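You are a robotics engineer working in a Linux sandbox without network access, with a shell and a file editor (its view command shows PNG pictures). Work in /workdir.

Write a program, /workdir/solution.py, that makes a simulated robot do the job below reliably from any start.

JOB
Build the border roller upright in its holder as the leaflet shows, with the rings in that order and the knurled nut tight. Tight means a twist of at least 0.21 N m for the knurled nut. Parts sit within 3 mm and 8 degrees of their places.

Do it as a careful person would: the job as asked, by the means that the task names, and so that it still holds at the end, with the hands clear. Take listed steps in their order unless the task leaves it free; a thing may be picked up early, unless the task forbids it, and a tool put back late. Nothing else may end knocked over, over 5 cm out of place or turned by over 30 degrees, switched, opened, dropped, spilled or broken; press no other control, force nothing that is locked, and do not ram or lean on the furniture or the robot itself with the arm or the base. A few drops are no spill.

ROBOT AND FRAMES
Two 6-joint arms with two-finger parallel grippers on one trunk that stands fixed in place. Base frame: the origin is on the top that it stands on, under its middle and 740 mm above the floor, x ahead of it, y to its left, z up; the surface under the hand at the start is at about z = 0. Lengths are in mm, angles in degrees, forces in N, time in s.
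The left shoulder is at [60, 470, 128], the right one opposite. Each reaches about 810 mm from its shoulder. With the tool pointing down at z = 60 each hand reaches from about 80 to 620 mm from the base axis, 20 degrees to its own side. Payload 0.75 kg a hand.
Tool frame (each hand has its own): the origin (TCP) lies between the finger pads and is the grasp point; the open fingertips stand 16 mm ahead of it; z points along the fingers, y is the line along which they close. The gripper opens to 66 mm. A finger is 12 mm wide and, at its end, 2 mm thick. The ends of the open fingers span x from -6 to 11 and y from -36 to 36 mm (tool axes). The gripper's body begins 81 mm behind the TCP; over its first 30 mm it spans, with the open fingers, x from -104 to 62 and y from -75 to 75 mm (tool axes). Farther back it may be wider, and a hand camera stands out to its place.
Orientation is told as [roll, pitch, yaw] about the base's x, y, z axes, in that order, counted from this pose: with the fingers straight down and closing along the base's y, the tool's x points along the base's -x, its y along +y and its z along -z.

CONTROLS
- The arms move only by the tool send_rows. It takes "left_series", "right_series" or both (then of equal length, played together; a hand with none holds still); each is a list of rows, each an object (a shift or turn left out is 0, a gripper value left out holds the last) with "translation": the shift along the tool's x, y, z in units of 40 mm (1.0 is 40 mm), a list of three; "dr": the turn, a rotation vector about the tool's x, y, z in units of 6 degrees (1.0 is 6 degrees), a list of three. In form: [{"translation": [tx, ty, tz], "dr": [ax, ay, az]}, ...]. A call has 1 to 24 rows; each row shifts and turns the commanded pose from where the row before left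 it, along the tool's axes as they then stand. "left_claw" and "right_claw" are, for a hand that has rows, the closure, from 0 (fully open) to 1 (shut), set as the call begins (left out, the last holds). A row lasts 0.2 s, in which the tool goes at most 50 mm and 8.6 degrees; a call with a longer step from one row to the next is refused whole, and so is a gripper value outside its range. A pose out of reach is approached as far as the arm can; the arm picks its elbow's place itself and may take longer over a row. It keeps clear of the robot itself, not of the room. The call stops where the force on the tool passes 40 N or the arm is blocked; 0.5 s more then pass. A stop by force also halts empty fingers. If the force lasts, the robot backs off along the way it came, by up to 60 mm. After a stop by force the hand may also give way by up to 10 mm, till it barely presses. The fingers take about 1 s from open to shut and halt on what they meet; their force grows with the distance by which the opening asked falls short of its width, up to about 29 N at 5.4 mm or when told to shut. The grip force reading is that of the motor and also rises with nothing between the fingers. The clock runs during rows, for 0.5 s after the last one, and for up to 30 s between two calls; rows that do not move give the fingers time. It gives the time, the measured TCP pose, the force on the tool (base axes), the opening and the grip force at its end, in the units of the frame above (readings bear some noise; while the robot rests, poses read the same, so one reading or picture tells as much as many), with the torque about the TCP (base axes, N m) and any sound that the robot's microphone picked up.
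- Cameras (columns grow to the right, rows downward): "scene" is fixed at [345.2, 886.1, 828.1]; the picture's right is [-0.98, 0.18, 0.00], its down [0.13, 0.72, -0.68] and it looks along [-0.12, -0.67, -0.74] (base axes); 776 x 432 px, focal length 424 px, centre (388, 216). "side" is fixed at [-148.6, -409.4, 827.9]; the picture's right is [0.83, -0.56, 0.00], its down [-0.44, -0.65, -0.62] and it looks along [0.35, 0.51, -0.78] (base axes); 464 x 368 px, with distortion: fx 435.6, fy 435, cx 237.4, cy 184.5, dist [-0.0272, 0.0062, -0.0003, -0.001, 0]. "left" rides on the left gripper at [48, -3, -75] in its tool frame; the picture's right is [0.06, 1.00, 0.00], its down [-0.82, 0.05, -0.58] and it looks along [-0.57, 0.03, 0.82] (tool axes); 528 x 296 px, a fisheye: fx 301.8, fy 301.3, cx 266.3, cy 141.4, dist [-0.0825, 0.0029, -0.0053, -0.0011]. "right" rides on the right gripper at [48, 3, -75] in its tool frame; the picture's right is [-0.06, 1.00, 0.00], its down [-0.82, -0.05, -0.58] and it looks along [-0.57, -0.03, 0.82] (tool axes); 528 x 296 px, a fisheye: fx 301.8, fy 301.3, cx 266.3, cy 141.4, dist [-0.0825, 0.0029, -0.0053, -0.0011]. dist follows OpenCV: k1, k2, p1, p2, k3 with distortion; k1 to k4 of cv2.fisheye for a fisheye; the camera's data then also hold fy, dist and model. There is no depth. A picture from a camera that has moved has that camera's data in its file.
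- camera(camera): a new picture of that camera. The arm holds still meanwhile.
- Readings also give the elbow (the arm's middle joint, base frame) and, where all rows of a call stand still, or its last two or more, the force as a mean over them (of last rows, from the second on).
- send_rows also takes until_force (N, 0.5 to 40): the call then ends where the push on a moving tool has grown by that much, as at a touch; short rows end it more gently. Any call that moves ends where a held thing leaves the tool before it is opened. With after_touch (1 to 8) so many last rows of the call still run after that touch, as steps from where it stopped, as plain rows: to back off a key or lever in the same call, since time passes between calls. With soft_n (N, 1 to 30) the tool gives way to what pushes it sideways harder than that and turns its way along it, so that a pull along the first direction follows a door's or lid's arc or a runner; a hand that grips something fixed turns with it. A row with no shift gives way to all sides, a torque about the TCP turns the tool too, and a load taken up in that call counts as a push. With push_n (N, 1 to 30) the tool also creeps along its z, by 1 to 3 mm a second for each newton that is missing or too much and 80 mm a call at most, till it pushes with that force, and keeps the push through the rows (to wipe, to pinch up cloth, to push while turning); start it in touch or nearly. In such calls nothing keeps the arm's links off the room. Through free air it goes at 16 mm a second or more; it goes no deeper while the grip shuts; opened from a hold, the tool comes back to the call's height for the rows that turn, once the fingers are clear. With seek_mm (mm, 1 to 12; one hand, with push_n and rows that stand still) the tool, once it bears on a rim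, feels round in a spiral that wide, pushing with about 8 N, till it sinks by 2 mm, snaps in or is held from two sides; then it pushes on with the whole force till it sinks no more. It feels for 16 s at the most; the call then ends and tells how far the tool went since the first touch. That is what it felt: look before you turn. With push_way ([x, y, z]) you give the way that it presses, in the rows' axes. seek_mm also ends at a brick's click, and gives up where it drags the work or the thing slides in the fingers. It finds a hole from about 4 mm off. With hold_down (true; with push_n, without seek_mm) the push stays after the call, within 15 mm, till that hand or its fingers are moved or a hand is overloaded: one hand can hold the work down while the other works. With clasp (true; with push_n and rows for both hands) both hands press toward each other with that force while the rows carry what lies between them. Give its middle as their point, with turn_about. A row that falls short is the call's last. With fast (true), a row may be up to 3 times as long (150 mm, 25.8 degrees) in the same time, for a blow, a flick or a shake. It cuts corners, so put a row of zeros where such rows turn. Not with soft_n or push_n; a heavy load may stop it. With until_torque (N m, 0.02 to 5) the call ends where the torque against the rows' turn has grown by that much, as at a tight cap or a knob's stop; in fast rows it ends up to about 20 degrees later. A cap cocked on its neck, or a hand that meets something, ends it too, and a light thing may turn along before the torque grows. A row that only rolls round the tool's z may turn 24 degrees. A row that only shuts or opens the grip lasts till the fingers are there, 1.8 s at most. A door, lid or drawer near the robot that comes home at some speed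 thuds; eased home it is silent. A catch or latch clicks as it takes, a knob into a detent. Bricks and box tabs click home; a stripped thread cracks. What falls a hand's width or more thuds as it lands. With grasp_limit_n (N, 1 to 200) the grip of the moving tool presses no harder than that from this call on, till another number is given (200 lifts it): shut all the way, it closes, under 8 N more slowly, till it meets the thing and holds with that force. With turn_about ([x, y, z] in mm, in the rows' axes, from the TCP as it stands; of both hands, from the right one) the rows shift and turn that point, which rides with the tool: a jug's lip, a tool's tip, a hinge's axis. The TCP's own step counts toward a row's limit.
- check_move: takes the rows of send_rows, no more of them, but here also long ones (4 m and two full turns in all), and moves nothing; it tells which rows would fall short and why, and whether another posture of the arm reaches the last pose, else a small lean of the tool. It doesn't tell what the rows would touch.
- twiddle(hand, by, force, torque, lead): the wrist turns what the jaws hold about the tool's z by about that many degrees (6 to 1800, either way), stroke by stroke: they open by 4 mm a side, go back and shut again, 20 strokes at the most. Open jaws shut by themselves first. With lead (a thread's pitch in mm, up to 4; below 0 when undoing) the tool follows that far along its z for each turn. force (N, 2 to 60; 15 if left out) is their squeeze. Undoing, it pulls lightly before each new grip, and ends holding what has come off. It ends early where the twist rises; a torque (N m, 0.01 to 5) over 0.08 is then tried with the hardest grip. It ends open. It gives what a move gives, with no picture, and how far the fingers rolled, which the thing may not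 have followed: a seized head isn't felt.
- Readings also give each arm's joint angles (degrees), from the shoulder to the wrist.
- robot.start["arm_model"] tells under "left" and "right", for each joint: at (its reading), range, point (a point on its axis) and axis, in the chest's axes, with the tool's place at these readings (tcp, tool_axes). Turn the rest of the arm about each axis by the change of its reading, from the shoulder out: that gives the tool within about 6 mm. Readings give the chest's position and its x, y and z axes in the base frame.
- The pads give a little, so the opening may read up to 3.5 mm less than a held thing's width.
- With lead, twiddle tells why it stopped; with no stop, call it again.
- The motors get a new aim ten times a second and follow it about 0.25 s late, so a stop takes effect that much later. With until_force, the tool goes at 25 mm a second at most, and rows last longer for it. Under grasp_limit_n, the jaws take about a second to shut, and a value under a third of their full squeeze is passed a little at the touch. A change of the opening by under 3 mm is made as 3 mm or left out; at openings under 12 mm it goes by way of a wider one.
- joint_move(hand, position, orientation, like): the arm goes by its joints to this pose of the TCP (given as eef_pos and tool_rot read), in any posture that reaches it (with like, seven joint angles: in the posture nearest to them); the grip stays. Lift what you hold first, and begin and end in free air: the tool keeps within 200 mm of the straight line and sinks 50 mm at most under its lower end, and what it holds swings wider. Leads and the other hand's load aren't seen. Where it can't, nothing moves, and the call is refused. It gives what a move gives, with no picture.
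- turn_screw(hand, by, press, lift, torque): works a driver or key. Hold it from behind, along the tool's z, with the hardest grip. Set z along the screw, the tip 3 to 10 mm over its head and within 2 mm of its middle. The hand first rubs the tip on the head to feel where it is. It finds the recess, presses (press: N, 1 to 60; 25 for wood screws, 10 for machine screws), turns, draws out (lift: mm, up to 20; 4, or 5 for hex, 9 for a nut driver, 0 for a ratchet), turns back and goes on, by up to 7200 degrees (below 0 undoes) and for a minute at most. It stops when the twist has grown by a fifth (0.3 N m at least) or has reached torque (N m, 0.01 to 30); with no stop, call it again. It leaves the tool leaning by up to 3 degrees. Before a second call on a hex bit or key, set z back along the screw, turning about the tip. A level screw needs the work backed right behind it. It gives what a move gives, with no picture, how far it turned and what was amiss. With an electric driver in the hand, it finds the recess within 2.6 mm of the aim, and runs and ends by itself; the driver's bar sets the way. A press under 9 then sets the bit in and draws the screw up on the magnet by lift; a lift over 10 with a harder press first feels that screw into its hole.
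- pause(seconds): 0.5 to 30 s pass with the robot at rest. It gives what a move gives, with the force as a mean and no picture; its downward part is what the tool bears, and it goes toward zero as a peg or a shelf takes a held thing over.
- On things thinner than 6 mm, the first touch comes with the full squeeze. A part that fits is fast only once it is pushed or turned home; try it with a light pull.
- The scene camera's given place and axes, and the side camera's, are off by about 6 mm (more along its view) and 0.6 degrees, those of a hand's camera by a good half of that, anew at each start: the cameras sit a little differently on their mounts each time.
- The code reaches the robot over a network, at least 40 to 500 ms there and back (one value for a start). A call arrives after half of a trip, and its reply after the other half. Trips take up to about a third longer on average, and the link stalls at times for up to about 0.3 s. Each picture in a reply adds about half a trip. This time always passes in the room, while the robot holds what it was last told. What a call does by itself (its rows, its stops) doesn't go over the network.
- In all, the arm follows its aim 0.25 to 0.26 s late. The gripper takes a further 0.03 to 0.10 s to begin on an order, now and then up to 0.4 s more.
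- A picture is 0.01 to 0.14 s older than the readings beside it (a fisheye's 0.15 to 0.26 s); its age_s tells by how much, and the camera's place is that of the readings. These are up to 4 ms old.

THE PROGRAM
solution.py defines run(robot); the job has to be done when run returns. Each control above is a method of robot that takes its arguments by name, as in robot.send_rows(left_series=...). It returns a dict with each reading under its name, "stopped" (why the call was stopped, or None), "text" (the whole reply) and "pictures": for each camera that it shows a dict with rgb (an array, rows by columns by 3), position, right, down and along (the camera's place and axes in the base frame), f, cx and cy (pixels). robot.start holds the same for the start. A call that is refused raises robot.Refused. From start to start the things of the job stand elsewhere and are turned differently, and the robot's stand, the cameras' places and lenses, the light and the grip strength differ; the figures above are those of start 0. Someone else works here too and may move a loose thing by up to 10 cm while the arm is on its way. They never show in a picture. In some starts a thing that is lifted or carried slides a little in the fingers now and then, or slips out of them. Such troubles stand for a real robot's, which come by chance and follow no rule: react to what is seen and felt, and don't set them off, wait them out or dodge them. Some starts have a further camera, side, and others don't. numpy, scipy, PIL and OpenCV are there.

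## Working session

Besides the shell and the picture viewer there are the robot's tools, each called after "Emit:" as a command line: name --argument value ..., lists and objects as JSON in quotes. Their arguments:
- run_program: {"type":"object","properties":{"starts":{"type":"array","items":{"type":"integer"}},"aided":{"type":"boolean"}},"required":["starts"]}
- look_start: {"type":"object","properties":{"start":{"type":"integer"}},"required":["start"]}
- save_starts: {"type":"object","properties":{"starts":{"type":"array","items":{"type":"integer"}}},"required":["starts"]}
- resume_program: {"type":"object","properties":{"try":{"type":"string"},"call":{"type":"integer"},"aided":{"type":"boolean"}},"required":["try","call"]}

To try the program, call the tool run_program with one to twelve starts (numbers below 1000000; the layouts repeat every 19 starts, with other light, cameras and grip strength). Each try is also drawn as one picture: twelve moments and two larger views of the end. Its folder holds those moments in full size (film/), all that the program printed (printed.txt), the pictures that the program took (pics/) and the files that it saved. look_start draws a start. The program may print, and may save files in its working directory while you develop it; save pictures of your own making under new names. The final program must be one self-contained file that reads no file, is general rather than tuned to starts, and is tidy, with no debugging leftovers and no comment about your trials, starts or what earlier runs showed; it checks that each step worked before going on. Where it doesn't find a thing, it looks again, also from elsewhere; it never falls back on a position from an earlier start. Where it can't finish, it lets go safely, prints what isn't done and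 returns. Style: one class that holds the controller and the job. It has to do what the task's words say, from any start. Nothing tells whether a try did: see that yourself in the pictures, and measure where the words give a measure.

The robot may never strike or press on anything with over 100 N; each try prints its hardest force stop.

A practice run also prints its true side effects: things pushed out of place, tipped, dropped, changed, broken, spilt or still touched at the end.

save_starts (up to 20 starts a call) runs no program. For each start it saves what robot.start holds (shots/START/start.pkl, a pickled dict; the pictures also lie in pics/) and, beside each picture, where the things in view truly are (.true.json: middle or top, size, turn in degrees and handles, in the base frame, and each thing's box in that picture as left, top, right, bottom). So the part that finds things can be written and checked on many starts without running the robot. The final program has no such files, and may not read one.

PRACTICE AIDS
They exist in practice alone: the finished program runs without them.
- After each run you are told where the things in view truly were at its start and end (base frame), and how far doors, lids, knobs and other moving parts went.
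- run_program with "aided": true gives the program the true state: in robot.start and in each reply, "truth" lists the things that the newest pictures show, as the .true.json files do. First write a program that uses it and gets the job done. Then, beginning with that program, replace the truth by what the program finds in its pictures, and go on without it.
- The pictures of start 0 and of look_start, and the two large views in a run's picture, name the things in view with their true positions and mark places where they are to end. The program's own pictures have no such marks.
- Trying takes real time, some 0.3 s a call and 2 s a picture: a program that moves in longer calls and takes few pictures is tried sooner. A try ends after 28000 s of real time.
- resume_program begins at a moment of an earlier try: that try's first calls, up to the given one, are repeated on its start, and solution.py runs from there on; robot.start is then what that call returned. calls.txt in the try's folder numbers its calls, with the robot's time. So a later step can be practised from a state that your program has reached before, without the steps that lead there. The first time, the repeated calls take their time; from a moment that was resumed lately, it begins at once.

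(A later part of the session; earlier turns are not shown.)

```bash
cd /workdir; cat src/p4_see.py src/p5_plan.py
```

```text
    # ---------------------------------------------------------------- looking

    def photograph(self, arm):
        """A picture from a hand at rest, with the posture that it was taken in."""
        self.send(arm, [{}])
        picture = self.robot.camera(camera=arm.name)["pictures"][arm.name]
        return SimpleNamespace(arm=arm, read=arm.read, opening=arm.opening, rgb=picture["rgb"])

    def learn_sight(self, arm, views):
        """Learns which pixels the open fingers hide, the table's colour and the camera's grain."""
        pictures = np.array([cv2.blur(view.rgb, (3, 3)) for view in views], np.float32)
        brightest = np.sort(pictures.max(-1), axis=0)[-2]
        hidden = cv2.morphologyEx((brightest < 0.55 * np.percentile(brightest, 80)).astype(np.uint8),
                                  cv2.MORPH_OPEN, np.ones((3, 3)))
        clear = (cv2.dilate(hidden, np.ones((9, 9))) == 0).astype(np.float32)
        clear[:2] = clear[-2:] = clear[:, :2] = clear[:, -2:] = 0
        grid = plane(np.array([[80, -420], [420, 420]]), 0, 8)
        colours = []
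        for view, picture in zip(views, pictures):
            pixels = project(view, grid)
            colours.append(sample(picture, pixels)[sample(clear, pixels) > 0.99])
        arm.sight = SimpleNamespace(clear=clear, table=np.median(np.vstack(colours), axis=0))

    def develop(self, view):
        """Adds the colours as shares of the table's, the mask of the free pixels and the least telling contrast."""
        arm = view.arm
        image = cv2.GaussianBlur(view.rgb.astype(np.float32), (0, 0), 0.7) / arm.sight.table.astype(np.float32)
        view.clear = arm.sight.clear
        if view.opening < FULL_OPENING - 3:
            rays = pixel_rays(arm.lens, np.indices(image.shape[1::-1]).T.astype(float))
            rays = rays @ (arm.mount @ from_vector(arm.fit[12:])).T
            lens = LENS_PLACE * [1, arm.side, 1] + arm.mount @ arm.fit[9:12]
            view.clear = view.clear.copy()
            for ball, side in product(FINGER_BALLS + [0, view.opening / 2, 0, 0], (-1, 1)):
                offset = ball[:3] * [1, side, 1] - lens
                view.clear[rays @ offset > np.sqrt(offset @ offset - ball[3] ** 2)] = 0
        bare = like_table(image) & (view.clear > 0)
        if bare.mean() > 0.05:
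            image /= np.median(image[bare], axis=0)
        ripple = norm(image[:, 2:] - image[:, :-2])[view.clear[:, 1:-1] > 0]
        view.image, view.grain = image, max(0.03, 2.5 * np.percentile(ripple, 35))
        return view

    def look(self, arm):
        return self.develop(self.photograph(arm))

    def viewpoints(self, arm, target, distances, pitches, rolls=(0,), floor=20.0):
        """Clear postures in which the hand camera has the target between the open fingers, the nearest first."""
        yaw, pitch, roll, distance = np.array(list(product(range(0, 360, 15), pitches, rolls, distances)), float).T
        axes = turn(2, yaw) @ turn(1, pitch) @ turn(0, roll) @ DOWN
        gaze = arm.mount @ pixel_rays(arm.lens, np.array([arm.lens["cx"], 115]))
        options = self.solve(arm, target - apply(axes, LENS_PLACE * [1, arm.side, 1] + distance[:, None] * gaze), axes)
        options = options[(self.clearance(arm, options, FULL_OPENING, floor=floor, parked=True) > 30)
                          & (cramp(options - arm.fit[:6]) < 0.45)]
        return options[np.argsort(norm((options - self.joints(arm)) * JOINT_WEIGHTS))]

    def tour(self, arm, postures):
        """Pictures from those of the postures that the arm gets to."""
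        self.park(self.other(arm))
        return [self.photograph(arm) for joints in postures if self.travel(arm, joints)]

    def look_round(self, arm, options, count):
        """Pictures from the first of the postures and from those that differ most from it and from each other."""
        chosen = list(options[:1])
        while len(chosen) < min(count, len(options)):
            chosen.append(options[np.argmax(norm((options[:, None] - chosen) * JOINT_WEIGHTS).min(1))])
        return [self.develop(view) for view in self.tour(arm, sorted(chosen, key=lambda joints: joints[5]))]

    def find_holder(self, views):
        """Sets the holder where most pictures show it; tells whether any did."""
        spots = [spot for spot in (spot_holder(view, WORK_AREA, range(-90, 90, 12)) for view in views) if spot[0] > 0.3]
        if not spots:
            return False
        scores, places, yaws = (np.array(column) for column in zip(*spots))
        near = norm(places[:, None] - places) < 60
        weights = scores * near[np.argmax(near @ scores ** 2)]
        yaw = np.angle(weights @ np.exp(2j * np.radians(yaws)), deg=True) / 2
        self.holder = new_holder(weights @ places / weights.sum(), turn(2, yaw))
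        return True

    def calibrate(self, views):
        """Fits both arms' errors and the holder's pose to all pictures of the holder; tells whether that worked."""
        holder = self.holder
        corners = np.array(list(product((-40, 40), (-50, 50), (6,))), float)
        marks = []
        for view in views:
            yaws = heading(holder.axes[:, 0]) + np.arange(-12, 13, 3)
            score, place, yaw = spot_holder(view, around(holder.place, 150), yaws)
            if score > 0.3:
                pixels = project(view, corners @ turn(2, yaw).T + place)
                marks.append(SimpleNamespace(view=view, thing=holder, points=np.repeat(corners, 2, 0),
                                             pixels=np.repeat(pixels, 2, 0), across=np.tile(np.eye(2), (4, 1))))
        views = [mark.view for mark in marks]
        adjust(marks, [holder], CALIBRATING, 3.0, self.arms)
        for reach in (6, 4, 2.5, 2):
            adjust([find_edges(view, holder, reach) for view in views], [holder], CALIBRATING, reach / 4, self.arms)
        return all(sum(support(holder, [view]) > 0.6 for view in views if view.arm is arm) >= 5 for arm in self.arms)

    def refine(self, views):
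        """Improves the calibration with close pictures of the holder and with the parts that lie about."""
        holder = self.holder
        views = [view for view in views if norm(eye(view)[0] - holder.place) < 450]
        close = [view for arm in self.arms for view in self.look_round(
            arm, self.viewpoints(arm, holder.place + 15 * UP, (140, 170, 200), (-15, 0, 15, 30, 45), (-20, 0, 20)), 4)]
        for reach in (6, 4):
            adjust([find_edges(view, holder, reach) for view in views + close], [holder], CALIBRATING, reach / 4, self.arms)
        return close

    def level(self, views):
        """Fits the calibration to the holder and the loose parts together, which levels it all over the table."""
        parts = [thing for thing in self.loose if thing.name != "spindle"]
        pairs = [(view, self.holder) for view in views] + [(view, part) for part in parts for view in in_sight(part.place, views, 5)]
        for reach in (4, 2.5):
            marks = [find_edges(view, thing, reach) for view, thing in pairs if norm(eye(view)[0] - thing.place) < 430]
            adjust([mark for mark in marks if len(mark.points) > 0.45 * mark.total], [self.holder] + parts, CALIBRATING,
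                   reach / 4, self.arms)

    def survey(self):
        """Calibrates the arms on the holder and maps the table."""
        unknown = SimpleNamespace(solids=[slab(np.zeros(3), np.eye(3), np.array([900, 900, UNKNOWN_TOP]))])
        self.fixtures = [unknown]
        for arm in self.arms:
            self.synchronise(arm)
        views = []
        for arm in self.arms:
            taken = self.tour(arm, SURVEY)
            self.learn_sight(arm, taken)
            views += [self.develop(view) for view in taken]
        for swing in (8, -8):
            if not self.find_holder(views):
                views += [self.develop(view) for arm in self.arms for view in self.tour(arm, SURVEY + [swing, 0, 0, 0, 0, 0])]
        if not self.holder:
            raise RuntimeError("the holder was not found")
        unknown.solids.append(slab(self.holder.place + [380, 0, 0], np.eye(3), np.array([150, 900, 275])))
        for count in (6, 9):
            for arm in self.arms[::-1]:
                views += self.look_round(arm, self.viewpoints(
                    arm, self.holder.place, (270, 310, 360), (-10, 5, 20, 35, 50, 65), (-25, 0, 25)), count)
            if self.calibrate(views):
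                break
        else:
            raise RuntimeError("the arms could not be calibrated on the holder")
        self.loose = spot_parts(views, WORK_AREA)
        leaflet = spot_leaflet(views) or SimpleNamespace(solids=unknown.solids[1:])
        sure = [part for part in self.loose if part.score > 1.4]
        self.fixtures = [self.holder, leaflet, spot_clutter(views, sure + [self.holder, leaflet])]
        self.loose = [part for part in self.loose if self.stands_free(part)]
        self.loose += spot_spindle(views, WORK_AREA, self.loose + self.fixtures)
        if self.find("spindle", []):
            self.level(views + self.refine(views))

    def stands_free(self, part):
        """Whether a part that was seen is clear of all else that is known, but for a spindle that lies across it."""
        return min(solid(part.place + 5 * UP) for solid in self.obstacles([part] + self.known("spindle"))) > 0

    def known(self, name):
        return [thing for thing in self.loose if thing.name == name]

    def search(self, place):
        """Looks at the table round a place from above all that may stand there, and brings the map up to date."""
        arm = self.arms[int(place[1] < 0)]
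        views = self.look_round(arm, self.viewpoints(arm, place * [1, 1, 0], (290, 340), (0, 15, 30, 45), floor=UNKNOWN_TOP - 15), 4)
        if not views:
            return
        area = around(place, 190)
        self.loose = [thing for thing in self.loose if np.abs(thing.place - place)[:2].max() > 160
                      or len(in_sight(thing.place, views)) < 2 or support(thing, in_sight(thing.place, views)) > 0.45]
        self.loose += [part for part in spot_parts(views, area) if self.stands_free(part)]
        if not self.spindle:
            self.loose += spot_spindle(views, area, self.loose + self.fixtures)

    def find(self, name, shunned):
        """The loose things of a name, searched for from where one was seen last outward if need be.

        One at a place that `shunned` lists three times counts only when the whole table shows no other.
        """
        for place in sorted(SEARCH_PLACES, key=lambda place: norm(place - self.last_seen.get(name, self.holder.place))):
            things = [thing for thing in self.known(name) if sum(norm(thing.place - spot) < 10 for spot in shunned) < 3]
            if things:
                return things
            self.search(place)
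        shunned.clear()
        return self.known(name)

    # ---------------------------------------------------------------- choosing grips

    @staticmethod
    def grips(thing):
        """Ways to hold a thing: the TCP and tool axes in the thing's own axes, and what each way costs."""
        if thing.name == "spindle":
            yaw, pitch, height = np.array(list(product(range(0, 360, 90), range(-120, 121, 10), (80, 100))), float).T
            pointing_at_camera = (pitch > 15) & (pitch < 65)
            cost = np.abs(pitch) / 10 + (height - 80) / 20 + 8 * pointing_at_camera
        else:
            yaw, pitch = np.array(list(product(range(0, 360, 10), range(-30, 31, 10))), float).T
            height = (8.0 if "ring" in thing.name else 5.5) + np.abs(pitch) / 20
            cost = (pitch / 12) ** 2
        axes = turn(2, yaw) @ turn(1, pitch) @ DOWN
        pad = PAD * [thing.name != "nut", 1, 1]
        return height[:, None] * UP - axes @ pad, axes, cost

    @staticmethod
    def tool_pose(place, axes, grip):
        """Where the tool is when the thing that it holds with this grip has this pose."""
        return place + apply(axes, grip[0]), axes @ grip[1]

    def cost(self, arm, tcps, axes, opening, spare):
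        """How awkward tool poses are for an arm: infinite where it lacks the room or the reach."""
        joints = self.solve(arm, tcps, axes)
        room = self.clearance(arm, joints, opening, spare, floor=-12, parked=True)
        return np.where(room > 2, 6 * np.maximum(1 - room / 20, 0) ** 2 + 4 * cramp(joints - arm.fit[:6]), np.inf)

    @staticmethod
    def standoff(thing):
        """How far the open hand stays back along its fingers before it closes in on a thing."""
        return 95.0 if thing.name == "spindle" and lean(thing.axes[:, 2]) < 45 else 55.0

    @staticmethod
    def jaw_width(thing):
        return min(thing.width + 18, FULL_OPENING)

    def table_cost(self, arm, thing, grip, place, axes):
        """The cost of taking a thing up from a pose on the table, or of putting it down there."""
        tcps, tool = self.tool_pose(place, axes, grip)
        ways = [(tcps, self.jaw_width(thing)), (tcps - 25 * tool[..., 2], self.jaw_width(thing)),
                (tcps - self.standoff(thing) * tool[..., 2], FULL_OPENING), (tcps + 30 * UP, thing.width)]
        return np.max([self.cost(arm, tcp, tool, opening, [thing]) for tcp, opening in ways], axis=0)

    def stack_top(self):
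        return SEAT + COLLAR_HIGH + sum(part.height for part in self.stack)

    def rim(self):
        """Where the next thing meets the roller: the holder's mouth, or the spindle's tip once that stands."""
        return self.spindle.place + STUD_TOP * UP if self.spindle else self.holder.place + BOSS_TOP * UP

    @staticmethod
    def alike(thing, axes):
        """The turns of a thing about its own axis that come to the same as `axes`."""
        return axes @ turn(2, np.arange(0, 360, 30 if thing.name == "nut" else 90))

    def nut_lean(self, arm):
        """The least lean of the tool toward its shoulder that leaves the elbow well bent over the stud."""
        tcp = self.rim() + (HOVER + 18) * UP
        leans = from_vector(np.outer(np.arange(0, 3.1, 0.5), unit(np.cross(tcp - arm.shoulder, UP))))
        return leans[np.searchsorted(self.solve(arm, tcp, leans @ DOWN)[:-1, 2] - arm.fit[2], 31)]

    def goals(self, arm, thing):
        """The axes in which a thing may join the roller."""
        axes = (self.spindle or self.holder).axes
        return self.alike(thing, self.nut_lean(arm) @ axes if thing.name == "nut" else axes)

    def roller_cost(self, arm, thing, grip, axes):
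        """The cost of bringing a thing to the roller with these grips."""
        if thing.name == "spindle":
            tcps, tool = self.tool_pose(self.holder.place + SEAT * UP, axes, grip)
            ways = [tcps, tcps + 40 * UP, tcps - 95 * tool[..., 2]]
            return np.max([self.cost(arm, tcp, tool, FULL_OPENING, [thing]) for tcp in ways], axis=0)
        tcps, tool = self.tool_pose(self.rim(), axes, grip)
        low = max(self.stack_top() - SEAT - STUD_TOP, -70)
        costs = [self.cost(arm, tcps + rise * UP, tool, FULL_OPENING, [thing]) for rise in (HOVER, low)]
        if thing.name != "nut":
            return np.max(costs, axis=0)
        wound = arm.side * self.solve(arm, tcps, tool)[..., 5] + STROKE
        return np.where(lean(tool[..., 2]) < 7, np.max(costs, axis=0) + np.abs(wound - 15) / 30, np.inf)

    def onward_costs(self, arm, thing):
        """For each of a thing's grips, the least cost of bringing it to the roller with that."""
        tcps, tools, own = self.grips(thing)
        return own + np.min([self.roller_cost(arm, thing, (tcps, tools), goal) for goal in self.goals(arm, thing)], axis=0)

    def free_poses(self, thing, axes):
        """Poses on the bare table, turned from `axes` about the vertical, with room round a thing, and what each costs."""
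        spots = plane(np.array([[110, -320], [431, 321]]), 0, 40).reshape(-1, 3)
        turns = turn(2, np.arange(0, 360, 60)) @ axes
        spots, turns = np.repeat(spots, len(turns), 0), np.tile(turns, (len(spots), 1, 1))
        balls = apply(turns[:, None], thing.balls[:, :3] - thing.height / 2 * UP)
        sag = 0.0 if lean(axes[:, 2]) < 45 else (balls[0, :, 2] - thing.balls[:, 3]).min() + thing.height / 2 * axes[2, 2]
        places = spots - thing.height / 2 * turns[..., 2] * [1, 1, 0] - sag * UP
        room = np.min([solid((spots[:, None] + balls) * [1, 1, 0]) for solid in self.obstacles([thing])], axis=(0, 2))
        costs = np.maximum(70 - room, 0) / 15 + norm(spots - self.holder.place) / 300
        return places[room > 30], turns[room > 30], costs[room > 30]

    def relay_costs(self, arm, thing, costs, places, turns):
        """For poses on the table, the least cost of handling a thing there with one of its best grips, and which that is."""
        tcps, tools, _ = self.grips(thing)
        best = []
        for i in np.argsort(costs):
            if len(best) < 6 and np.isfinite(costs[i]) and all(norm(tools[i] - tools[j]).max() > 0.3 for j in best):
                best.append(i)
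        totals = np.array([np.full(len(places), np.inf)]
                          + [costs[i] + self.table_cost(arm, thing, (tcps[i], tools[i]), places, turns) for i in best])
        return totals.min(0), np.array([0] + best)[totals.argmin(0)]

    def plan(self, things, failures):
        """The least costly way to get one of the things to the roller: straight there, or by a relay on the table.

        Grips like those of the ways that have failed cost extra.
        """
        ways, pickings = [], []
        onward = [self.onward_costs(arm, things[0]) for arm in self.arms]
        tcps, tools, _ = self.grips(things[0])
        for thing, (arm, rest) in product(things, zip(self.arms, onward)):
            picking = self.table_cost(arm, thing, (tcps, tools), thing.place, thing.axes)
            picking += sum(3.0 * (norm(thing.axes @ tools - way.tool).max(-1) < 0.65) for way in failures if way.arm is arm)
            pickings.append((thing, arm, picking))
            i = np.argmin(picking + rest)
            ways.append(SimpleNamespace(cost=picking[i] + rest[i], thing=thing, arm=arm, grip=(tcps[i], tools[i]), relay=None))
        for thing, arm, picking in pickings if min(way.cost for way in ways) > RELAY_COST + 4 else ():
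            if np.isfinite(picking.min()):
                places, turns, awkward = self.free_poses(thing, thing.axes)
                picking = picking + (lean((thing.axes @ tools)[..., 2]) / 20) ** 2
                first, grips = self.relay_costs(arm, thing, picking, places, turns)
                second = np.min([self.relay_costs(taker, thing, rest, places, turns)[0]
                                 for taker, rest in zip(self.arms, onward)], axis=0)
                j = np.argmin(total := first + second + awkward + RELAY_COST)
                ways.append(SimpleNamespace(cost=total[j], thing=thing, arm=arm, grip=(tcps[grips[j]], tools[grips[j]]),
                                            relay=(places[j], turns[j])))
        return min(ways, key=lambda way: way.cost)
```

```bash
cd /workdir; cat src/p6_hand.py src/p7_job.py src/p9_run.py
```

```text
    # ---------------------------------------------------------------- handling

    def note_grip(self, arm, thing):
        """Takes note that the thing, in the pose that it has now, rides with the hand."""
        tcp, axes = self.pose(arm)
        arm.held, arm.grip = thing, ((tcp - thing.place) @ thing.axes, thing.axes.T @ axes)

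    def carried(self, arm):
        """The place and axes that the hand has taken its load to."""
        tcp, tool = self.pose(arm)
        axes = tool @ arm.grip[1].T
        return tcp - axes @ arm.grip[0], axes

    @staticmethod
    def holds(arm):
        return arm.held is not None and -7 < arm.opening - arm.held.width < 3

    def on_spindle(self, thing):
        return bool(self.spindle) and norm((thing.place - self.spindle.place)[:2]) < BAR

    def let_go(self, arm, width=FULL_OPENING):
        """Stops pressing, opens the fingers and gives what they held, in the pose that it was left in."""
        self.follow(arm, self.joints(arm)[None], free=False)
        thing = arm.held
        thing.place, thing.axes = self.carried(arm)
        self.last_seen[thing.name] = thing.place
        arm.held = None
        self.set_opening(arm, width)
        return thing

    def withdraw(self, arm, distance):
        """Draws the open hand back along its fingers, and opens it fully."""
        tcp, axes = self.pose(arm)
        self.line(arm, tcp - distance * axes[:, 2], axes)
        self.set_opening(arm, FULL_OPENING)

    def confirm(self, thing, view):
        """Corrects a loose thing's pose by a close picture; tells whether it is still there."""
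        if thing.name == "spindle":
            return snap(thing, [view], (3, 3, 0, 0, 0, 5) if lean(thing.axes[:, 2]) < 5 else (2, 2, 3, 1, 1, 2), (7, 4, 2.5)) > 0.55
        if snap(thing, [view], FLAT, (10, 5, 2.5)) < 0.55 or thing.name not in names_for(face_colour(thing, [view])):
            return False
        if thing.name != "nut":
            read_hole(thing, [view])
        return True

    def pick(self, arm, thing, grip):
        """Takes a thing up from the table; tells whether the hand holds it."""
        self.park(self.other(arm))
        tcp, axes = self.tool_pose(thing.place, thing.axes, grip)
        standoff = self.standoff(thing)
        if not self.travel(arm, self.solve(arm, tcp - standoff * axes[:, 2], axes)):
            return False
        expected = self.last_seen[thing.name] = thing.place
        there = self.confirm(thing, self.look(arm))
        if there and norm(thing.place - expected) > 6:
            return False
        if there:
            tcp, axes = self.tool_pose(thing.place, thing.axes, grip)
            self.set_opening(arm, self.jaw_width(thing))
            self.line(arm, tcp - 20 * axes[:, 2], axes)
            self.settle(arm, tcp - 20 * axes[:, 2], axes, 1.5)
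            if self.lower(arm, tcp, axes, 5) < 3.5:
                self.set_opening(arm, 0, grasp_limit_n=RING_GRIP if "ring" in thing.name else 200)
                self.send(arm, [{}] * 3)
                self.note_grip(arm, thing)
                if self.holds(arm):
                    self.loose = without(self.loose, thing)
                    rise = SEAT + STUD_TOP + HOVER - thing.place[2] if self.on_spindle(thing) else 30
                    self.line(arm, tcp + rise * UP, axes, 8)
                    return self.measure_held(arm) is not None
                self.let_go(arm, self.jaw_width(thing))
            self.withdraw(arm, standoff)
        self.loose = without(self.loose, thing)
        self.search(expected)
        return False

    def measure_held(self, arm):
        """Measures how the load sits in the fingers; gives how well the picture bears that out, or None if it is gone."""
        view = self.look(arm)
        if not self.holds(arm):
            return None
        thing = arm.held
        tcp, tool = self.pose(arm)
        place, axes = self.carried(arm)
        across = tool[:, 1]
        axis = unit(axes[:, 2] - across * (axes[:, 2] @ across))
        square = np.stack([np.cross(across, axis), across, axis], 1)
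        middle = place + thing.height / 2 * axes[:, 2]
        place = middle - across * ((middle - tcp) @ across) - thing.height / 2 * axis
        fits = []
        for slide in ([0, 0, 0], [4, 0, 0], [-4, 0, 0], [0, 0, -4], [9, 0, 0], [-9, 0, 0], [0, 0, -9]):
            thing.place, thing.axes = place + square @ slide, square
            fits.append((snap(thing, [view], IN_HAND, (8, 4, 2.5)) - 0.01 * norm(slide), thing.place, thing.axes))
            if fits[-1][0] > 0.8:
                break
        score, thing.place, thing.axes = max(fits, key=lambda fit: fit[0])
        if score > 0.6:
            if thing.name not in ("nut", "spindle"):
                read_hole(thing, [view])
            self.note_grip(arm, thing)
        if thing.name == "nut" and norm(place - self.rim()) < 20:
            self.locate_stud(view)
        return score

    def locate_stud(self, view):
        """Corrects the spindle's place by the top end disc, as the hand that brings the nut sees it."""
        seat = self.spindle.place * [1, 1, 0] + (self.stack_top() - self.stack[-1].height) * UP
        disc = new_part("end disc", seat, self.spindle.axes)
        if snap(disc, [view], (3, 3, 0.5, 0, 0, 0), (8, 4, 2.5)) > 0.5 and norm((disc.place - self.holder.place)[:2]) < 5:
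            self.spindle.place = np.r_[disc.place[:2], self.spindle.place[2]]

    def set_down(self, arm, place, axes):
        """Puts the load down on the table in a pose; tells whether it did."""
        turns = self.alike(arm.held, axes)
        costs = self.table_cost(arm, arm.held, arm.grip, place, turns)
        if not np.isfinite(costs.min()):
            return False
        axes = turns[costs.argmin()]
        tcp, tool = self.tool_pose(place, axes, arm.grip)
        if not self.travel(arm, self.solve(arm, tcp + 30 * UP, tool), 25):
            return False
        self.lower(arm, tcp - UP, tool, 4)
        if not self.holds(arm):
            return False
        thing = self.let_go(arm, self.jaw_width(arm.held))
        thing.place, thing.axes = place, axes
        self.loose.append(thing)
        self.withdraw(arm, self.standoff(thing))
        return True

    def empty_hand(self, arm):
        """Puts a load aside on the table, or looks where it fell if it has slipped out."""
        thing = arm.held
        if self.holds(arm):
            axes = self.carried(arm)[1]
            if lean(axes[:, 2]) < 45:
                axes = turn(2, heading(axes[:, 0]))
            places, turns, costs = self.free_poses(thing, axes)
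            costs = costs + self.table_cost(arm, thing, arm.grip, places, turns)
            for i in np.argsort(costs)[:min(np.isfinite(costs).sum(), 30):10]:
                if self.holds(arm) and self.set_down(arm, places[i], turns[i]):
                    return
        if self.holds(arm):
            self.shift(arm, -self.carried(arm)[0][2] * UP[None], until_force=12)
        self.search(self.let_go(arm).place)

    # ---------------------------------------------------------------- building

    def best_goal(self, arm):
        """The axes in which to bring the load to the roller, the nearer to how it is held now the better; None if none does."""
        goals = self.goals(arm, arm.held)
        apart = np.abs(self.solve(arm, *self.tool_pose(self.rim(), goals, arm.grip)) - self.joints(arm)).max(-1)
        costs = self.roller_cost(arm, arm.held, arm.grip, goals) + np.minimum(apart, 60) / 15 + apart / 200
        return goals[costs.argmin()] if np.isfinite(costs.min()) else None

    def over_rim(self, arm, goal, height=None):
        """The tool's pose with the load at a height over the roller's rim, or where it is lined up."""
        if height is None:
            height = HOVER if self.spindle else 2 * HOVER
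        return self.tool_pose(self.rim() + height * UP, goal, arm.grip)

    def hover(self, arm):
        """Lines the load up precisely over the roller's rim; gives its axes there, or None."""
        goal = self.best_goal(arm)
        if goal is None or not self.travel(arm, self.solve(arm, *self.over_rim(arm, goal)), 30):
            return None
        if self.measure_held(arm) is None or (goal := self.best_goal(arm)) is None:
            return None
        tcp, axes = self.over_rim(arm, goal)
        if norm(to_vector(self.pose(arm)[1].T @ axes)) > 20:
            self.travel(arm, self.solve(arm, tcp, axes), 25)
        else:
            self.line(arm, tcp, axes, 6)
        self.settle(arm, tcp, axes, 0.9)
        return goal if self.holds(arm) else None

    def ease_in(self, arm, goal, depth):
        """Lowers the load to a depth under the rim, with a wriggle where it catches; tells whether it got there."""
        tcp, axes = self.over_rim(arm, goal, -depth)
        if self.lower(arm, tcp, axes, 4, 4) > 3.5 and self.holds(arm):
            share = np.sin(np.linspace(0, np.pi, 24))
            steps = turn(2, np.linspace(0, 900, 24))[..., 0] * 6 * share[:, None]
            self.shift(arm, steps, 9 * share * np.sin(np.arange(24) * 0.9), (self.rim() - tcp) * [1, 1, 0])
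        return self.holds(arm) and self.pose(arm)[0][2] - tcp[2] < 3.5

    def engage(self, arm, depths):
        """Lines the load up and eases it under the rim by each of the depths; gives its axes, or None."""
        for _ in range(4):
            goal = self.hover(arm)
            if goal is None or all(self.ease_in(arm, goal, depth) for depth in depths):
                return goal
            self.line(arm, *self.over_rim(arm, goal), 8, free=False)
        return None

    def start_nut(self, arm):
        """Feels for the stud so lightly that the nut does not tip in the fingers; tells whether it is seen to sink onto it."""
        for x, y in ((0, 0), (-2, 0), (2, 0), (0, 2), (0, -2), (0, 0)):
            goal = self.hover(arm)
            if goal is None:
                return False
            tcp, axes = self.over_rim(arm, goal, -7)
            if self.creep(arm, tcp + axes @ [x, y, 0], 10) < 4.5 and (self.measure_held(arm) or 0) > 0.6:
                miss = self.carried(arm)[0] - self.rim()
                if norm(miss[:2]) < 4 and miss[2] < -2:
                    return True
            self.line(arm, *self.over_rim(arm, goal), 8, free=False)
        return False

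    def side_views(self, arm, target, count):
        """Pictures that look at a place aslant, and so show how high things sit; the other arm helps out if need be."""
        for arm in (arm, self.other(arm)):
            options = self.viewpoints(arm, target, (170, 200, 230), (-25, -15, -5, 65, 75), (-20, 0, 20))
            if views := self.look_round(arm, options[:len(options) // 2 + 2], count):
                break
        return views

    def seat_spindle(self, arm):
        """Stands the spindle in the holder; tells whether it is seen to sit there."""
        seat = self.holder.place + SEAT * UP
        goal = self.engage(arm, [13])
        if goal is None:
            return False
        self.lower(arm, *self.tool_pose(seat - 3 * UP, goal, arm.grip), 6)
        spindle = self.let_go(arm)
        spindle.place, spindle.axes = seat, goal
        self.loose.append(spindle)
        self.withdraw(arm, 95)
        seen = new_spindle(seat, goal)
        if snap(seen, self.side_views(arm, seat + 90 * UP, 2), (1, 1, 3, 1, 1, 1)) > 0.5 and norm(seen.place - seat) < 3:
            self.loose, self.spindle = without(self.loose, spindle), spindle
            self.fixtures.append(spindle)
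            return True
        self.search(seat)
        return False

    def lowest_reach(self, arm, goal):
        """How low the hand can take its load down the spindle, which it then meets with its body."""
        heights = np.arange(self.stack_top(), SEAT + STUD_TOP)
        places = self.spindle.place * [1, 1, 0] + heights[:, None] * UP
        room = self.clearance(arm, self.solve(arm, *self.tool_pose(places, goal, arm.grip)), FULL_OPENING, self.stack)
        return heights[min(np.flatnonzero(np.r_[True, room < 4])[-1], len(heights) - 1)]

    def thread(self, arm):
        """Slides a ring, spacer or end disc onto the spindle; tells whether it sits on the stack."""
        goal = self.engage(arm, np.unique(np.minimum([9, 23, 33], self.rim()[2] - self.stack_top())))
        if goal is None:
            return not self.holds(arm) and self.check_stack(arm, self.let_go(arm), False)
        low = self.spindle.place * [1, 1, 0] + self.lowest_reach(arm, goal) * UP
        self.lower(arm, *self.tool_pose(low, goal, arm.grip), 12, 8)
        hand = self.over_rim(arm, goal)
        part = self.let_go(arm)
        self.line(arm, *hand, 15)
        return self.check_stack(arm, part, True)

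    def height_over_stack(self, arm, part):
        """Looks for a part along the spindle; gives the gap under it, or None if it does not show there."""
        seat = self.spindle.place * [1, 1, 0] + self.stack_top() * UP
        views = []
        for count, least in ((1, 0.7), (3, 0.55), (4, 0.5)):
            views += self.side_views(arm if count < 4 else self.other(arm), seat + part.height * UP, count)
            fits = [(0.0, seat)]
            for rise in np.arange(0, SEAT + STUD_TOP - seat[2] + 2, 5):
                part.place, part.axes = seat + rise * UP, self.spindle.axes
                score = snap(part, views, STACKED, (4, 2.5))
                if part.place[2] > seat[2] - 4.5 and part.name in names_for(face_colour(part, views)):
                    fits.append((score, part.place))
            score, part.place = max(fits, key=lambda fit: fit[0])
            if score > least and (count > 1 or abs(part.place[2] - seat[2]) < 3):
                return part.place[2] - seat[2]
        part.place = seat
        return None

    def check_stack(self, arm, part, threaded):
        """Adds a part that has left the hand to the stack if it sits there, or to the loose things if it hangs higher.

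        One that was felt to be `threaded` sits there too if it shows neither on the spindle nor on the table.
        """
        released, others = part.place, len(self.known(part.name))
        gap = self.height_over_stack(arm, part) if norm((released - self.spindle.place)[:2]) < 30 else None
        if gap is None:
            self.search(released)
            if not threaded or len(self.known(part.name)) > others:
                return False
        seated = gap is None or gap < 4
        (self.stack if seated else self.loose).append(part)
        return seated

    def twist(self, arm, readings=1):
        """The torque that the wrist bears against tightening, as a mean of some readings."""
        replies = [self.now] + [self.send(arm, [{}] * 2) for _ in range(readings - 1)]
        return -np.mean([reply[arm.name + "_torque"] for reply in replies], axis=0) @ forward(arm.side, arm.read)[1][:, 2]

    def regrip(self, arm, wrist):
        """Opens, turns the wrist to an angle and grips the nut on the stud again, with the fingertips clear of the end disc."""
        leaning = self.nut_lean(arm)
        tcp = self.spindle.place * [1, 1, 0] + (self.stack_top() + 8.5) * UP + 12 * leaning[:, 2]
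        for _ in range(4):
            self.set_opening(arm, 44)
            self.roll(arm, wrist - arm.side * arm.aim[5])
            self.settle(arm, tcp, leaning @ turn(2, heading(self.pose(arm)[1][:, 1]) - 90) @ DOWN, 1.3, 2.5)
            self.set_opening(arm, 0, grasp_limit_n=200)
            if self.holds(arm) and abs(self.pose(arm)[0][2] - tcp[2]) < 2.7:
                break
        return self.holds(arm)

    def stroke(self, arm, idle, snug):
        """Turns the nut by one stroke, slowly once it is `snug`; gives the most twist it bore, and whether the pads slipped.

        `idle` gathers the readings of the freely running nut, which show the wrist's own friction.
        """
        width, most = arm.opening, 0.0
        self.shift(arm, -2 * UP[None])
        while most < 1.4 * TIGHT and (room := STROKE - arm.side * arm.aim[5]) > 5:
            snug = snug or most > 0.1
            stopped = self.roll(arm, min(room, 10 if snug else 40))
            reading, friction = self.twist(arm), np.median(idle)
            if reading > friction + 0.1:
                reading = self.twist(arm, 5)
            elif not snug:
                idle.append(reading)
            width, most = max(width, arm.opening), max(most, reading - friction)
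            if stopped or arm.opening < width - 0.75:
                return most, True
        return most, False

    def tighten(self, arm):
        """Runs the nut down till it is tight or the pads keep slipping; gives the strokes that it ran free and the twist borne."""
        idle, free, borne, slips = [0.04] * 3, 0, 0.0, 0
        for count in range(18):
            if count and not self.regrip(arm, -STROKE):
                break
            most, slipped = self.stroke(arm, idle, borne > 0.13)
            borne = max(borne, most)
            free += borne < 0.15
            slips += slipped and most > 0.15
            if borne > (1.4 if slips < 2 else 1.1) * TIGHT or slips > 4:
                break
        return free, borne

    def screw_on(self, arm):
        """Sets the nut on the stud and tightens it; tells whether it is seen to sit on the stack."""
        if not self.start_nut(arm):
            return False
        free, borne = self.tighten(arm)
        for _ in range(2):
            if free < 3 and self.holds(arm):  # a nut that binds so soon sits askew on the thread
                for _ in range(free + 2):
                    self.regrip(arm, STROKE)
                    self.roll(arm, -2 * STROKE)
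                self.regrip(arm, -STROKE)
                free, borne = self.tighten(arm)
        nut = self.let_go(arm)
        self.withdraw(arm, 12)
        if self.check_stack(arm, nut, borne > 0.15):
            if borne < TIGHT:
                raise RuntimeError(f"the nut was seen to bear only {borne:.2f} N m")
            return True
        if borne > 0.15:
            raise RuntimeError("the nut binds, but is not seen to sit on the end disc")
        return False

    def add(self, name):
        """Brings a thing of this name to the roller, as often as it takes."""
        mount = {"spindle": self.seat_spindle, "nut": self.screw_on}.get(name, self.thread)
        failures, shunned = [], []
        for _ in range(14):
            things = [thing for thing in self.loose if self.on_spindle(thing)] or self.find(name, shunned)
            if not things:
                raise RuntimeError(f"no {name} was found")
            way = self.plan(things, failures)
            if not np.isfinite(way.cost):
                if not without(self.find(name, 3 * [thing.place for thing in things]), *things):
                    raise RuntimeError(f"the {name} is out of reach")
                continue
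            way.tool = way.thing.axes @ way.grip[1]
            shunned.append(way.thing.place)
            if self.pick(way.arm, way.thing, way.grip):
                if way.relay and self.set_down(way.arm, *way.relay):
                    continue
                if not way.relay and mount(way.arm):
                    return
            failures.append(way)
            if way.arm.held:
                self.empty_hand(way.arm)
        raise RuntimeError(f"the {name} would not go on")

    def build(self):
        """Does the job, and leaves both hands empty and clear whatever happens."""
        steps = ["spindle", *LEAFLET_ORDER, "nut"]
        try:
            self.survey()
            while steps:
                self.add(steps[0])
                steps.pop(0)
        except Exception as trouble:
            print(f"Stopped: {trouble}. Not done: {', '.join(steps)}.")
        for arm in self.arms:
            with suppress(self.robot.Refused):
                if arm.held:
                    self.empty_hand(arm)
                self.park(arm)


def run(robot):
    RollerBuilder(robot).build()
```

```bash
cd /workdir; cat dev/log.py dev/t5.py dev/build.py dev/nt.sh dev/sub.py
```

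```text
import pickle,time,traceback
np.set_printoptions(precision=1,suppress=True,linewidth=200)
class Logged:
    def __init__(s,robot):
        s.r=robot;s.start=robot.start;s.Refused=robot.Refused;s.log=[];s.truth={};s.dev=None
    def __getattr__(s,name):
        def f(**k):
            o=getattr(s.r,name)(**k)
            if o.get('truth'): s.truth=o['truth']
            s.log.append((name,k,{a:b for a,b in o.items() if a!='pictures'}))
            odd=[l for l in o['text'].split('\n') if l and not l.startswith(('left_','right_','chest','clock','left joints','right joints','truth')) and not l.strip().startswith('stops so far')]
            if (odd or o.get('stopped')) and name not in('camera',) and s.dev: s.dev.say('!!',name,o.get('stopped'),' / '.join(odd)[:330])
            return o
        return f
TN={'dot ring':'blue ring','diamond ring':'red ring','bar ring':'yellow ring','cross ring':'green ring','knurled nut':'nut'}
def short(x):
    if isinstance(x,(float,np.floating)): return '%.2f'%x
    if isinstance(x,SimpleNamespace): return getattr(x,'name','ns')
    if isinstance(x,np.ndarray) and x.ndim>1: return 'M'
    if isinstance(x,(list,tuple)): return '('+','.join(short(y) for y in x)+')'
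    return str(x)
class Dev(RollerBuilder):
    def __init__(s,robot):
        s.L=Logged(robot);s.shots=[];s.tag='survey';s.lines=[];s.depth=0;s.states={};super().__init__(s.L);s.L.dev=s
    def say(s,*a): s.lines.append('[%d|%d] '%(len(s.L.log),len(s.shots))+' '*s.depth+' '.join(short(x) for x in a))
    def photograph(s,arm):
        v=super().photograph(arm)
        s.shots.append(dict(hand=arm.name,tag=s.tag,pic=dict(rgb=v.rgb),read=v.read,now={k:x for k,x in s.now.items() if k!='pictures'},truth=s.L.truth,call=len(s.L.log),fit=arm.fit.copy(),rising=arm.rising.copy(),things=s.state(),held=arm.held and (arm.held.name,arm.grip)));return v
    def state(s): return [(t.name,t.place.copy(),t.axes.copy()) for t in s.loose if t is not None]
    def true(s,t):
        "truth minus belief, relative to the holder, for a thing"
        T=[x for x in s.L.truth or [] if TN.get(x['name'],x['name'])==t.name]
        if not T: return ''
        h=np.round(s.holder.place/10)*10;h=np.array([180+50*round((h[0]-180)/50),50*round(h[1]/50),0])
        mid=t.place+t.axes[:,2]*t.height/2-s.holder.place+h
        x=min(T,key=lambda x:norm(x['centre']-mid))
        return 'TRUE-EST %s dyaw %.0f tilt %s/%.1f'%(x['centre']-mid,wrap(x['yaw']-heading(t.axes[:,0])+heading(s.holder.axes[:,0]),90),x['tilt'],lean(t.axes[:,2]))
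    def snapshot(s):
        th=lambda t:(t.name,t.place,t.axes)
        return dict(arms=[dict(fit=a.fit,aim=a.aim,rising=a.rising,extra_lag=a.extra_lag.copy(),sight=a.sight,grip=a.grip,mount=a.mount,held=a.held and th(a.held)) for a in s.arms],holder=(s.holder.place,s.holder.axes),spindle=s.spindle and th(s.spindle),loose=[th(t) for t in s.loose],stack=[th(t) for t in s.stack],leaflet=(s.fixtures[1].place,s.fixtures[1].axes) if hasattr(s.fixtures[1],'place') else None)
    def save(s,**k):
        T={}
        for x in s.shots:
            if x['tag']=='survey':
                for t in x['truth'] or []: T[(t['name'],tuple(t['centre']))]=t
        pickle.dump(dict(start=s.L.start,shots=s.shots,truth=list(T.values()),log=s.L.log,fits=[a.fit for a in s.arms],holder=s.holder and (s.holder.place,s.holder.axes),states=s.states,base=getattr(s,'base',0),**k),open('data.pkl','wb'))
        open('notes.txt','w').write('\n'.join(s.lines)+'\n')
def trace(name,before=None,after=None):
    base=getattr(RollerBuilder,name)
    def f(s,*a,**k):
        m=before(s,*a) if before else None
        s.depth+=1
        try: r=base(s,*a,**k)
        finally: s.depth-=1
        x=after(s,r,m,*a) if after else [r]
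        if x is not None: s.say(name,*x)
        return r
    setattr(Dev,name,f)
def _err(s,arm,tcp): return s.pose(arm)[0]-tcp
def _add(s,name):
    s.tag=name;s.say('=====',name);s.states[len(s.L.log)]=s.snapshot()
trace('add',_add,lambda s,r,m,*a:None)
trace('survey',None,lambda s,r,m:[s.holder.place,[t.name for t in s.loose],s.arms[0].fit,s.arms[1].fit])
trace('calibrate');trace('check_stack');trace('height_over_stack',lambda s,*a:len(s.shots),lambda s,r,m,arm,p:[r,'views',len(s.shots)-m,s.true(p)])
trace('plan',lambda s,*a:time.time(),lambda s,r,m,*a:[r.thing.place,r.cost,'%.1fs'%(time.time()-m)]+([r.arm.name,'lean',lean((r.thing.axes@r.grip[1])[:,2]),'relay',r.relay and r.relay[0]] if np.isfinite(r.cost) else []))
trace('confirm',lambda s,t,v:t.place,lambda s,r,m,t,v:[r,support(t,[v]),t.place-m,s.true(t)])
trace('settle',lambda s,*a:len(s.L.log),lambda s,r,m,arm,tcp,*a:[len(s.L.log)-m,_err(s,arm,tcp)])
trace('lower',lambda s,*a:len(s.L.log),lambda s,r,m,arm,tcp,*a:[len(s.L.log)-m,'z',tcp[2],_err(s,arm,tcp),'F',np.array(s.now[arm.name+'_ft_force'])])
trace('measure_held',lambda s,arm:s.carried(arm),lambda s,r,m,arm:[r is not None,r,arm.opening]+(['moved',(arm.held.place-m[0])@s.pose(arm)[1],'tilt',to_vector(arm.held.axes@m[1].T)@s.pose(arm)[1],s.true(arm.held)] if r is not None else []))
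trace('travel',None,lambda s,r,m,arm,goal,*a:None if r else ['FAILED',arm.name,s.joints(arm),goal])
trace('ease_in',None,lambda s,r,m,*a:None if r else ['FAILED'])
trace('search',None,lambda s,r,m,p:[p,[t.name for t in s.loose]])
trace('twist',None,lambda s,r,m,arm,n=1:[n,r,'j6 %.0f'%arm.read[5],'z %.1f'%s.pose(arm)[0][2],arm.opening] if n>1 else None)
trace('regrip',lambda s,*a:s.states.__setitem__(len(s.L.log),s.snapshot()),lambda s,r,m,arm,w:[r,s.pose(arm)[0]-s.holder.place,arm.opening,s.now[arm.name+'_gripper_force']])
for n in('stroke','tighten','screw_on','pick','set_down','empty_hand','seat_spindle','thread','lowest_reach'): trace(n)
def _hover(s,r,m,arm):
    s.states[len(s.L.log)]=s.snapshot();return [r is not None,s.joints(arm)]
trace('hover',None,_hover)
trace('locate_stud',lambda s,v:s.spindle.place,lambda s,r,m,v:[s.spindle.place-m]);trace('start_nut',None,lambda s,r,m,arm:[r,s.carried(arm)[0]-s.rim()]);trace('creep',lambda s,*a:len(s.L.log),lambda s,r,m,arm,tcp,f:[len(s.L.log)-m,r,_err(s,arm,tcp),'F',np.array(s.now[arm.name+'_ft_force'])])
def make(name,place,axes): return new_spindle(place,axes) if name=='spindle' else new_part(name,place,axes)
def restore(s,S):
    for a,d in zip(s.arms,S['arms']):
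        for k,v in d.items(): setattr(a,k,v)
        a.held=d['held'] and make(*d['held'])
    s.holder=new_holder(*S['holder']);s.spindle=S['spindle'] and make(*S['spindle']);s.loose=[make(*t) for t in S['loose']];s.stack=[make(*t) for t in S['stack']]
    place,sl=S['leaflet'];axes=sl@turn(1,-LEAFLET_SLANT)
    leaf=SimpleNamespace(place=place,axes=sl,solids=[slab(place+sl@[60,0,150],sl,np.array([64,216,156])),slab(place+axes@[120,0,20],axes,np.array([90,216,20]))])
    s.fixtures=[s.holder,leaf,SimpleNamespace(solids=[slab(s.holder.place+[80,150,0],np.eye(3),np.array([36,36,32]))])]+([s.spindle] if s.spindle else [])
def last_reply(D,n): return [l[2] for l in D['log'][:n] if 'left_tool_rot' in l[2]][-1]
def resumed(robot,runs):
    "runs: {(run,call)}; picks the one whose readings match"
    now=robot.start if 'left_eef_pos' in robot.start else robot.pause(seconds=0.5)
    for run,call in runs:
        D=pickle.load(open(f'/workdir/runs/{run}/data.pkl','rb'));n=call-D.get('base',0);L=last_reply(D,n)
        if max(norm(np.subtract(L[k],now[k])) for k in('left_eef_pos','right_eef_pos'))<4: break
    else: raise Exception('no match')
    class R:
        start=D['start'];Refused=robot.Refused
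        def __getattr__(s,k): return getattr(robot,k)
    b=Dev(R());restore(b,D['states'][max(k for k in D['states'] if k<=n)]);b.take_readings(now);b.base=call+(now is not robot.start);return b
def run(robot):
    b=Dev(robot);t0=time.time()
    try: b.build()
    except Exception: b.say(traceback.format_exc());print('CRASH')
    b.say('real',time.time()-t0,'cpu',time.process_time());b.save()
import sys,glob,os
# build.py [tail.py] : concatenates the pieces into solution.py
src='/workdir/src/'
parts=sorted(glob.glob(src+'p[0-8]*.py'))
txt=''.join(open(p).read() for p in parts)
open('/workdir/dev/core.py','w').write(txt)
if len(sys.argv)>1:
    txt+='\n\n'+open('/workdir/dev/log.py').read()+'\n\n'+''.join(open(a).read() for a in sys.argv[1:])
else: txt+=open(src+'p9_run.py').read()
open('/workdir/solution.py','w').write(txt)
compile(txt,'solution.py','exec');print(len(txt.split('\n')),'lines')
#!/bin/bash
# short notes
grep -v -E " lower | settle |lowest_reach|pick True|thread True| twist | regrip True| stroke |hover True|measure_held True|confirm True" /workdir/runs/$1/notes.txt | cut -c1-${2:-150}
def sub(f,a,b):
    p='/workdir/src/'+f;s=open(p).read();assert s.count(a)==1,(f,s.count(a),a);open(p,'w').write(s.replace(a,b))
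def between(f,a,b,new):
    p='/workdir/src/'+f;s=open(p).read();assert s.count(a)==1,(f,s.count(a),a);i=s.index(a);j=s.index(b,i+1) if b else len(s);open(p,'w').write(s[:i]+new+s[j:])
```

```bash
cd /workdir; grep -l -E "left the|slip|leaves" runs/*/notes.txt; grep -h -E "!!" runs/0{17,18,24}_*/notes.txt | cut -c1-220 | sed -E 's/^\[[0-9|]+\] +//' | sed -E 's/[0-9]+/N/g' | sort | uniq -c | sort -rn | head -30; dev/nt.sh 024_start41 | head -40
```

```text
runs/013_start4/notes.txt
runs/014_start4/notes.txt
runs/017_start21/notes.txt
runs/018_start32/notes.txt
runs/024_start41/notes.txt
runs/024_start42/notes.txt
    210 !! send_rows None stops so far: N, the hardest at N N
      6 !! send_rows None left hand out of reach, approached as far as the arm can: row N (row N: the arm would meet the robot's body; short by N.N mm and N.N degrees)
      3 !! joint_move None stops so far: N, the hardest at N N
      2 !! send_rows stopped in row N (left hand): the held thing left the tool; the commanded pose is now the measured one stopped in row N (left hand): the held thing left the tool; the commanded pose is now the m
      1 !! send_rows stopped in row N (right hand): the held thing left the tool; the commanded pose is now the measured one stopped in row N (right hand): the held thing left the tool; the commanded pose is now the
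      1 !! send_rows stopped in row N (right hand): the force on the tool passed its limit at N N (the readings are from after the stop); the commanded pose is now the measured one stops so far: N, the hardest at N
      1 !! send_rows stopped in row N (right hand): the arm was blocked (hand on something outside); the commanded pose is now the measured one stops so far: N, the hardest at N N / stopped in row N (right hand): th
      1 !! send_rows stopped in row N (left hand): the held thing left the tool; the commanded pose is now the measured one stopped in row N (left hand): the held thing left the tool; the commanded pose is now the 
      1 !! send_rows stopped in row N (left hand): the force on the tool passed its limit at N N (the readings are from after the stop); the commanded pose is now the measured one stopped in row N (left hand): the fo
[102|30]  calibrate True
[132|38] survey [229.1  96.8   0. ] (yellow ring,end disc,blue ring,end disc,red ring,spacer,spacer,green ring,spacer,nut,spindle) [-0.6  0.2  0.4  4.
[132|38] ===== spindle
[132|38]  plan [114.3  51.6   0. ] 0.21 0.3s left lean 0.00 relay None
[149|40]     !! send_rows stopped in row 8 (left hand): the held thing left the tool; the commanded pose is now the measured one stopped in row 8 (lef
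[150|40]    travel FAILED left [65.8 11.1 86.7  0.3 82.2 65.3] [65.3 12.6 92.1  0.3 75.7 64.4]
[150|40]   hover False [65.8 11.1 86.7  0.3 82.2 65.3]
[150|40]  seat_spindle False
[165|44]   search [226.7  93.8  81.2] (yellow ring,end disc,blue ring,end disc,red ring,spacer,spacer,green ring,spacer,nut,spindle)
[165|44]  empty_hand None
[165|44]  plan [163.8   0.4  17.6] 11.71 1.1s right lean 24.58 relay None
[205|49]  seat_spindle True
[205|49] ===== end disc
[205|49]  plan [ 314.8 -179.     0. ] 3.29 0.4s right lean 20.00 relay None
[232|53]    height_over_stack -0.10 views 1 
[232|53]   check_stack True
[232|53] ===== blue ring
[232|53]  plan [113.7 302.2   0. ] 0.56 0.2s left lean 0.00 relay None
[263|57]    height_over_stack 0.77 views 1 
[263|57]   check_stack True
[263|57] ===== spacer
[263|57]  plan [271.2 449.    0. ] 0.64 0.4s left lean 0.00 relay None
[289|61]    height_over_stack 0.07 views 1 
[289|61]   check_stack True
[289|61] ===== red ring
[289|61]  plan [155.1 -82.1   0. ] 0.24 0.3s left lean 0.00 relay None
[328|68]    height_over_stack -0.25 views 4 
[328|68]   check_stack True
[328|68] ===== spacer
[328|68]  plan [ 93.1 121.6   0. ] 1.94 0.4s left lean 0.00 relay None
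[357|72]    height_over_stack -0.54 views 1 
[357|72]   check_stack True
[357|72] ===== yellow ring
[357|72]  plan [281.  -30.7   0. ] 0.76 0.3s left lean 0.00 relay None
[362|73]   confirm False 0.03 [ 2.8 -0.7  0. ] 
[376|77]   search [281.  -30.7   0. ] (end disc,spacer,green ring,nut,yellow ring)
[376|77]  pick False
[376|77]  plan [281.9 -87.8   0. ] 1.39 0.3s left lean 10.00 relay None
[407|81]    height_over_stack 0.25 views 1 
[407|81]   check_stack True
```

```bash
cd /workdir; for r in 017_start21 018_start32 024_start42; do echo == $r; grep -B3 -A10 -E "left the" runs/$r/notes.txt | cut -c1-200; done; ls runs/024_start41; cat runs/024_start41/printed.txt | head
```

```text
== 017_start21
[675|106]     settle 4 [-0.6 -0.8  0.2]
[676|106]    regrip True [ -0.2  -0.5 175.2] 30.70 19.50
[682|106]     twist 5 0.21 j6 116 z 175.5 30.30
[683|106]     !! send_rows stopped in row 2 (left hand): the held thing left the tool; the commanded pose is now the measured one stopped in row 2 (left hand): the held thing left the tool; the comman
[683|106]    stroke (0.16,True)
[690|106]     settle 5 [0.2 0.5 0.1]
[691|106]    regrip True [  0.2   0.7 173.5] 31.10 20.00
[697|106]     twist 5 0.12 j6 114 z 173.3 31.10
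[702|106]     twist 5 0.16 j6 74 z 172.7 30.70
[707|106]     twist 5 0.13 j6 64 z 172.7 30.70
[712|106]     twist 5 0.14 j6 54 z 172.3 31.10
[717|106]     twist 5 0.11 j6 44 z 172.3 31.10
[722|106]     twist 5 0.17 j6 34 z 172.0 30.70
[727|106]     twist 5 0.23 j6 25 z 171.9 30.70
== 018_start32
[576|84]     twist 5 0.25 j6 105 z 177.1 30.60
[581|84]     twist 5 0.27 j6 94 z 177.0 30.40
[586|84]     twist 5 0.16 j6 84 z 177.2 30.10
[587|84]     !! send_rows stopped in row 2 (left hand): the held thing left the tool; the commanded pose is now the measured one stopped in row 2 (left hand): the held thing left the tool; the command
[587|84]    stroke (0.23,True)
[592|84]     settle 3 [-0.5 -0.8  1. ]
[593|84]    regrip True [  0.   -0.1 174.8] 30.90 27.50
[604|84]     twist 5 0.11 j6 94 z 174.3 30.60
[609|84]     twist 5 0.17 j6 83 z 174.2 30.40
[617|84]     twist 5 0.13 j6 43 z 174.1 30.40
[622|84]     twist 5 0.22 j6 34 z 173.5 30.80
[627|84]     twist 5 0.13 j6 24 z 173.3 30.60
[632|84]     twist 5 0.30 j6 14 z 173.0 30.80
[637|84]     twist 5 0.37 j6 5 z 173.1 30.60
== 024_start42
[694|89]     twist 5 0.33 j6 -126 z 174.6 30.50
[699|89]     twist 5 0.19 j6 -116 z 174.6 30.50
[704|89]     twist 5 0.27 j6 -106 z 174.6 30.20
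[705|89]     !! send_rows stopped in row 2 (right hand): the held thing left the tool; the commanded pose is now the measured one stopped in row 2 (right hand): the held thing left the tool; the comma
[705|89]    stroke (0.28,True)
[705|89]   tighten (7,0.28)
[711|90]    height_over_stack 2.46 views 1 
[711|90]   check_stack True
[711|90]  screw_on True
[714|90] real 1955.15 cpu 38.62
calls.txt
data.pkl
film
film.png
notes.txt
pics
printed.txt
solution.py
```

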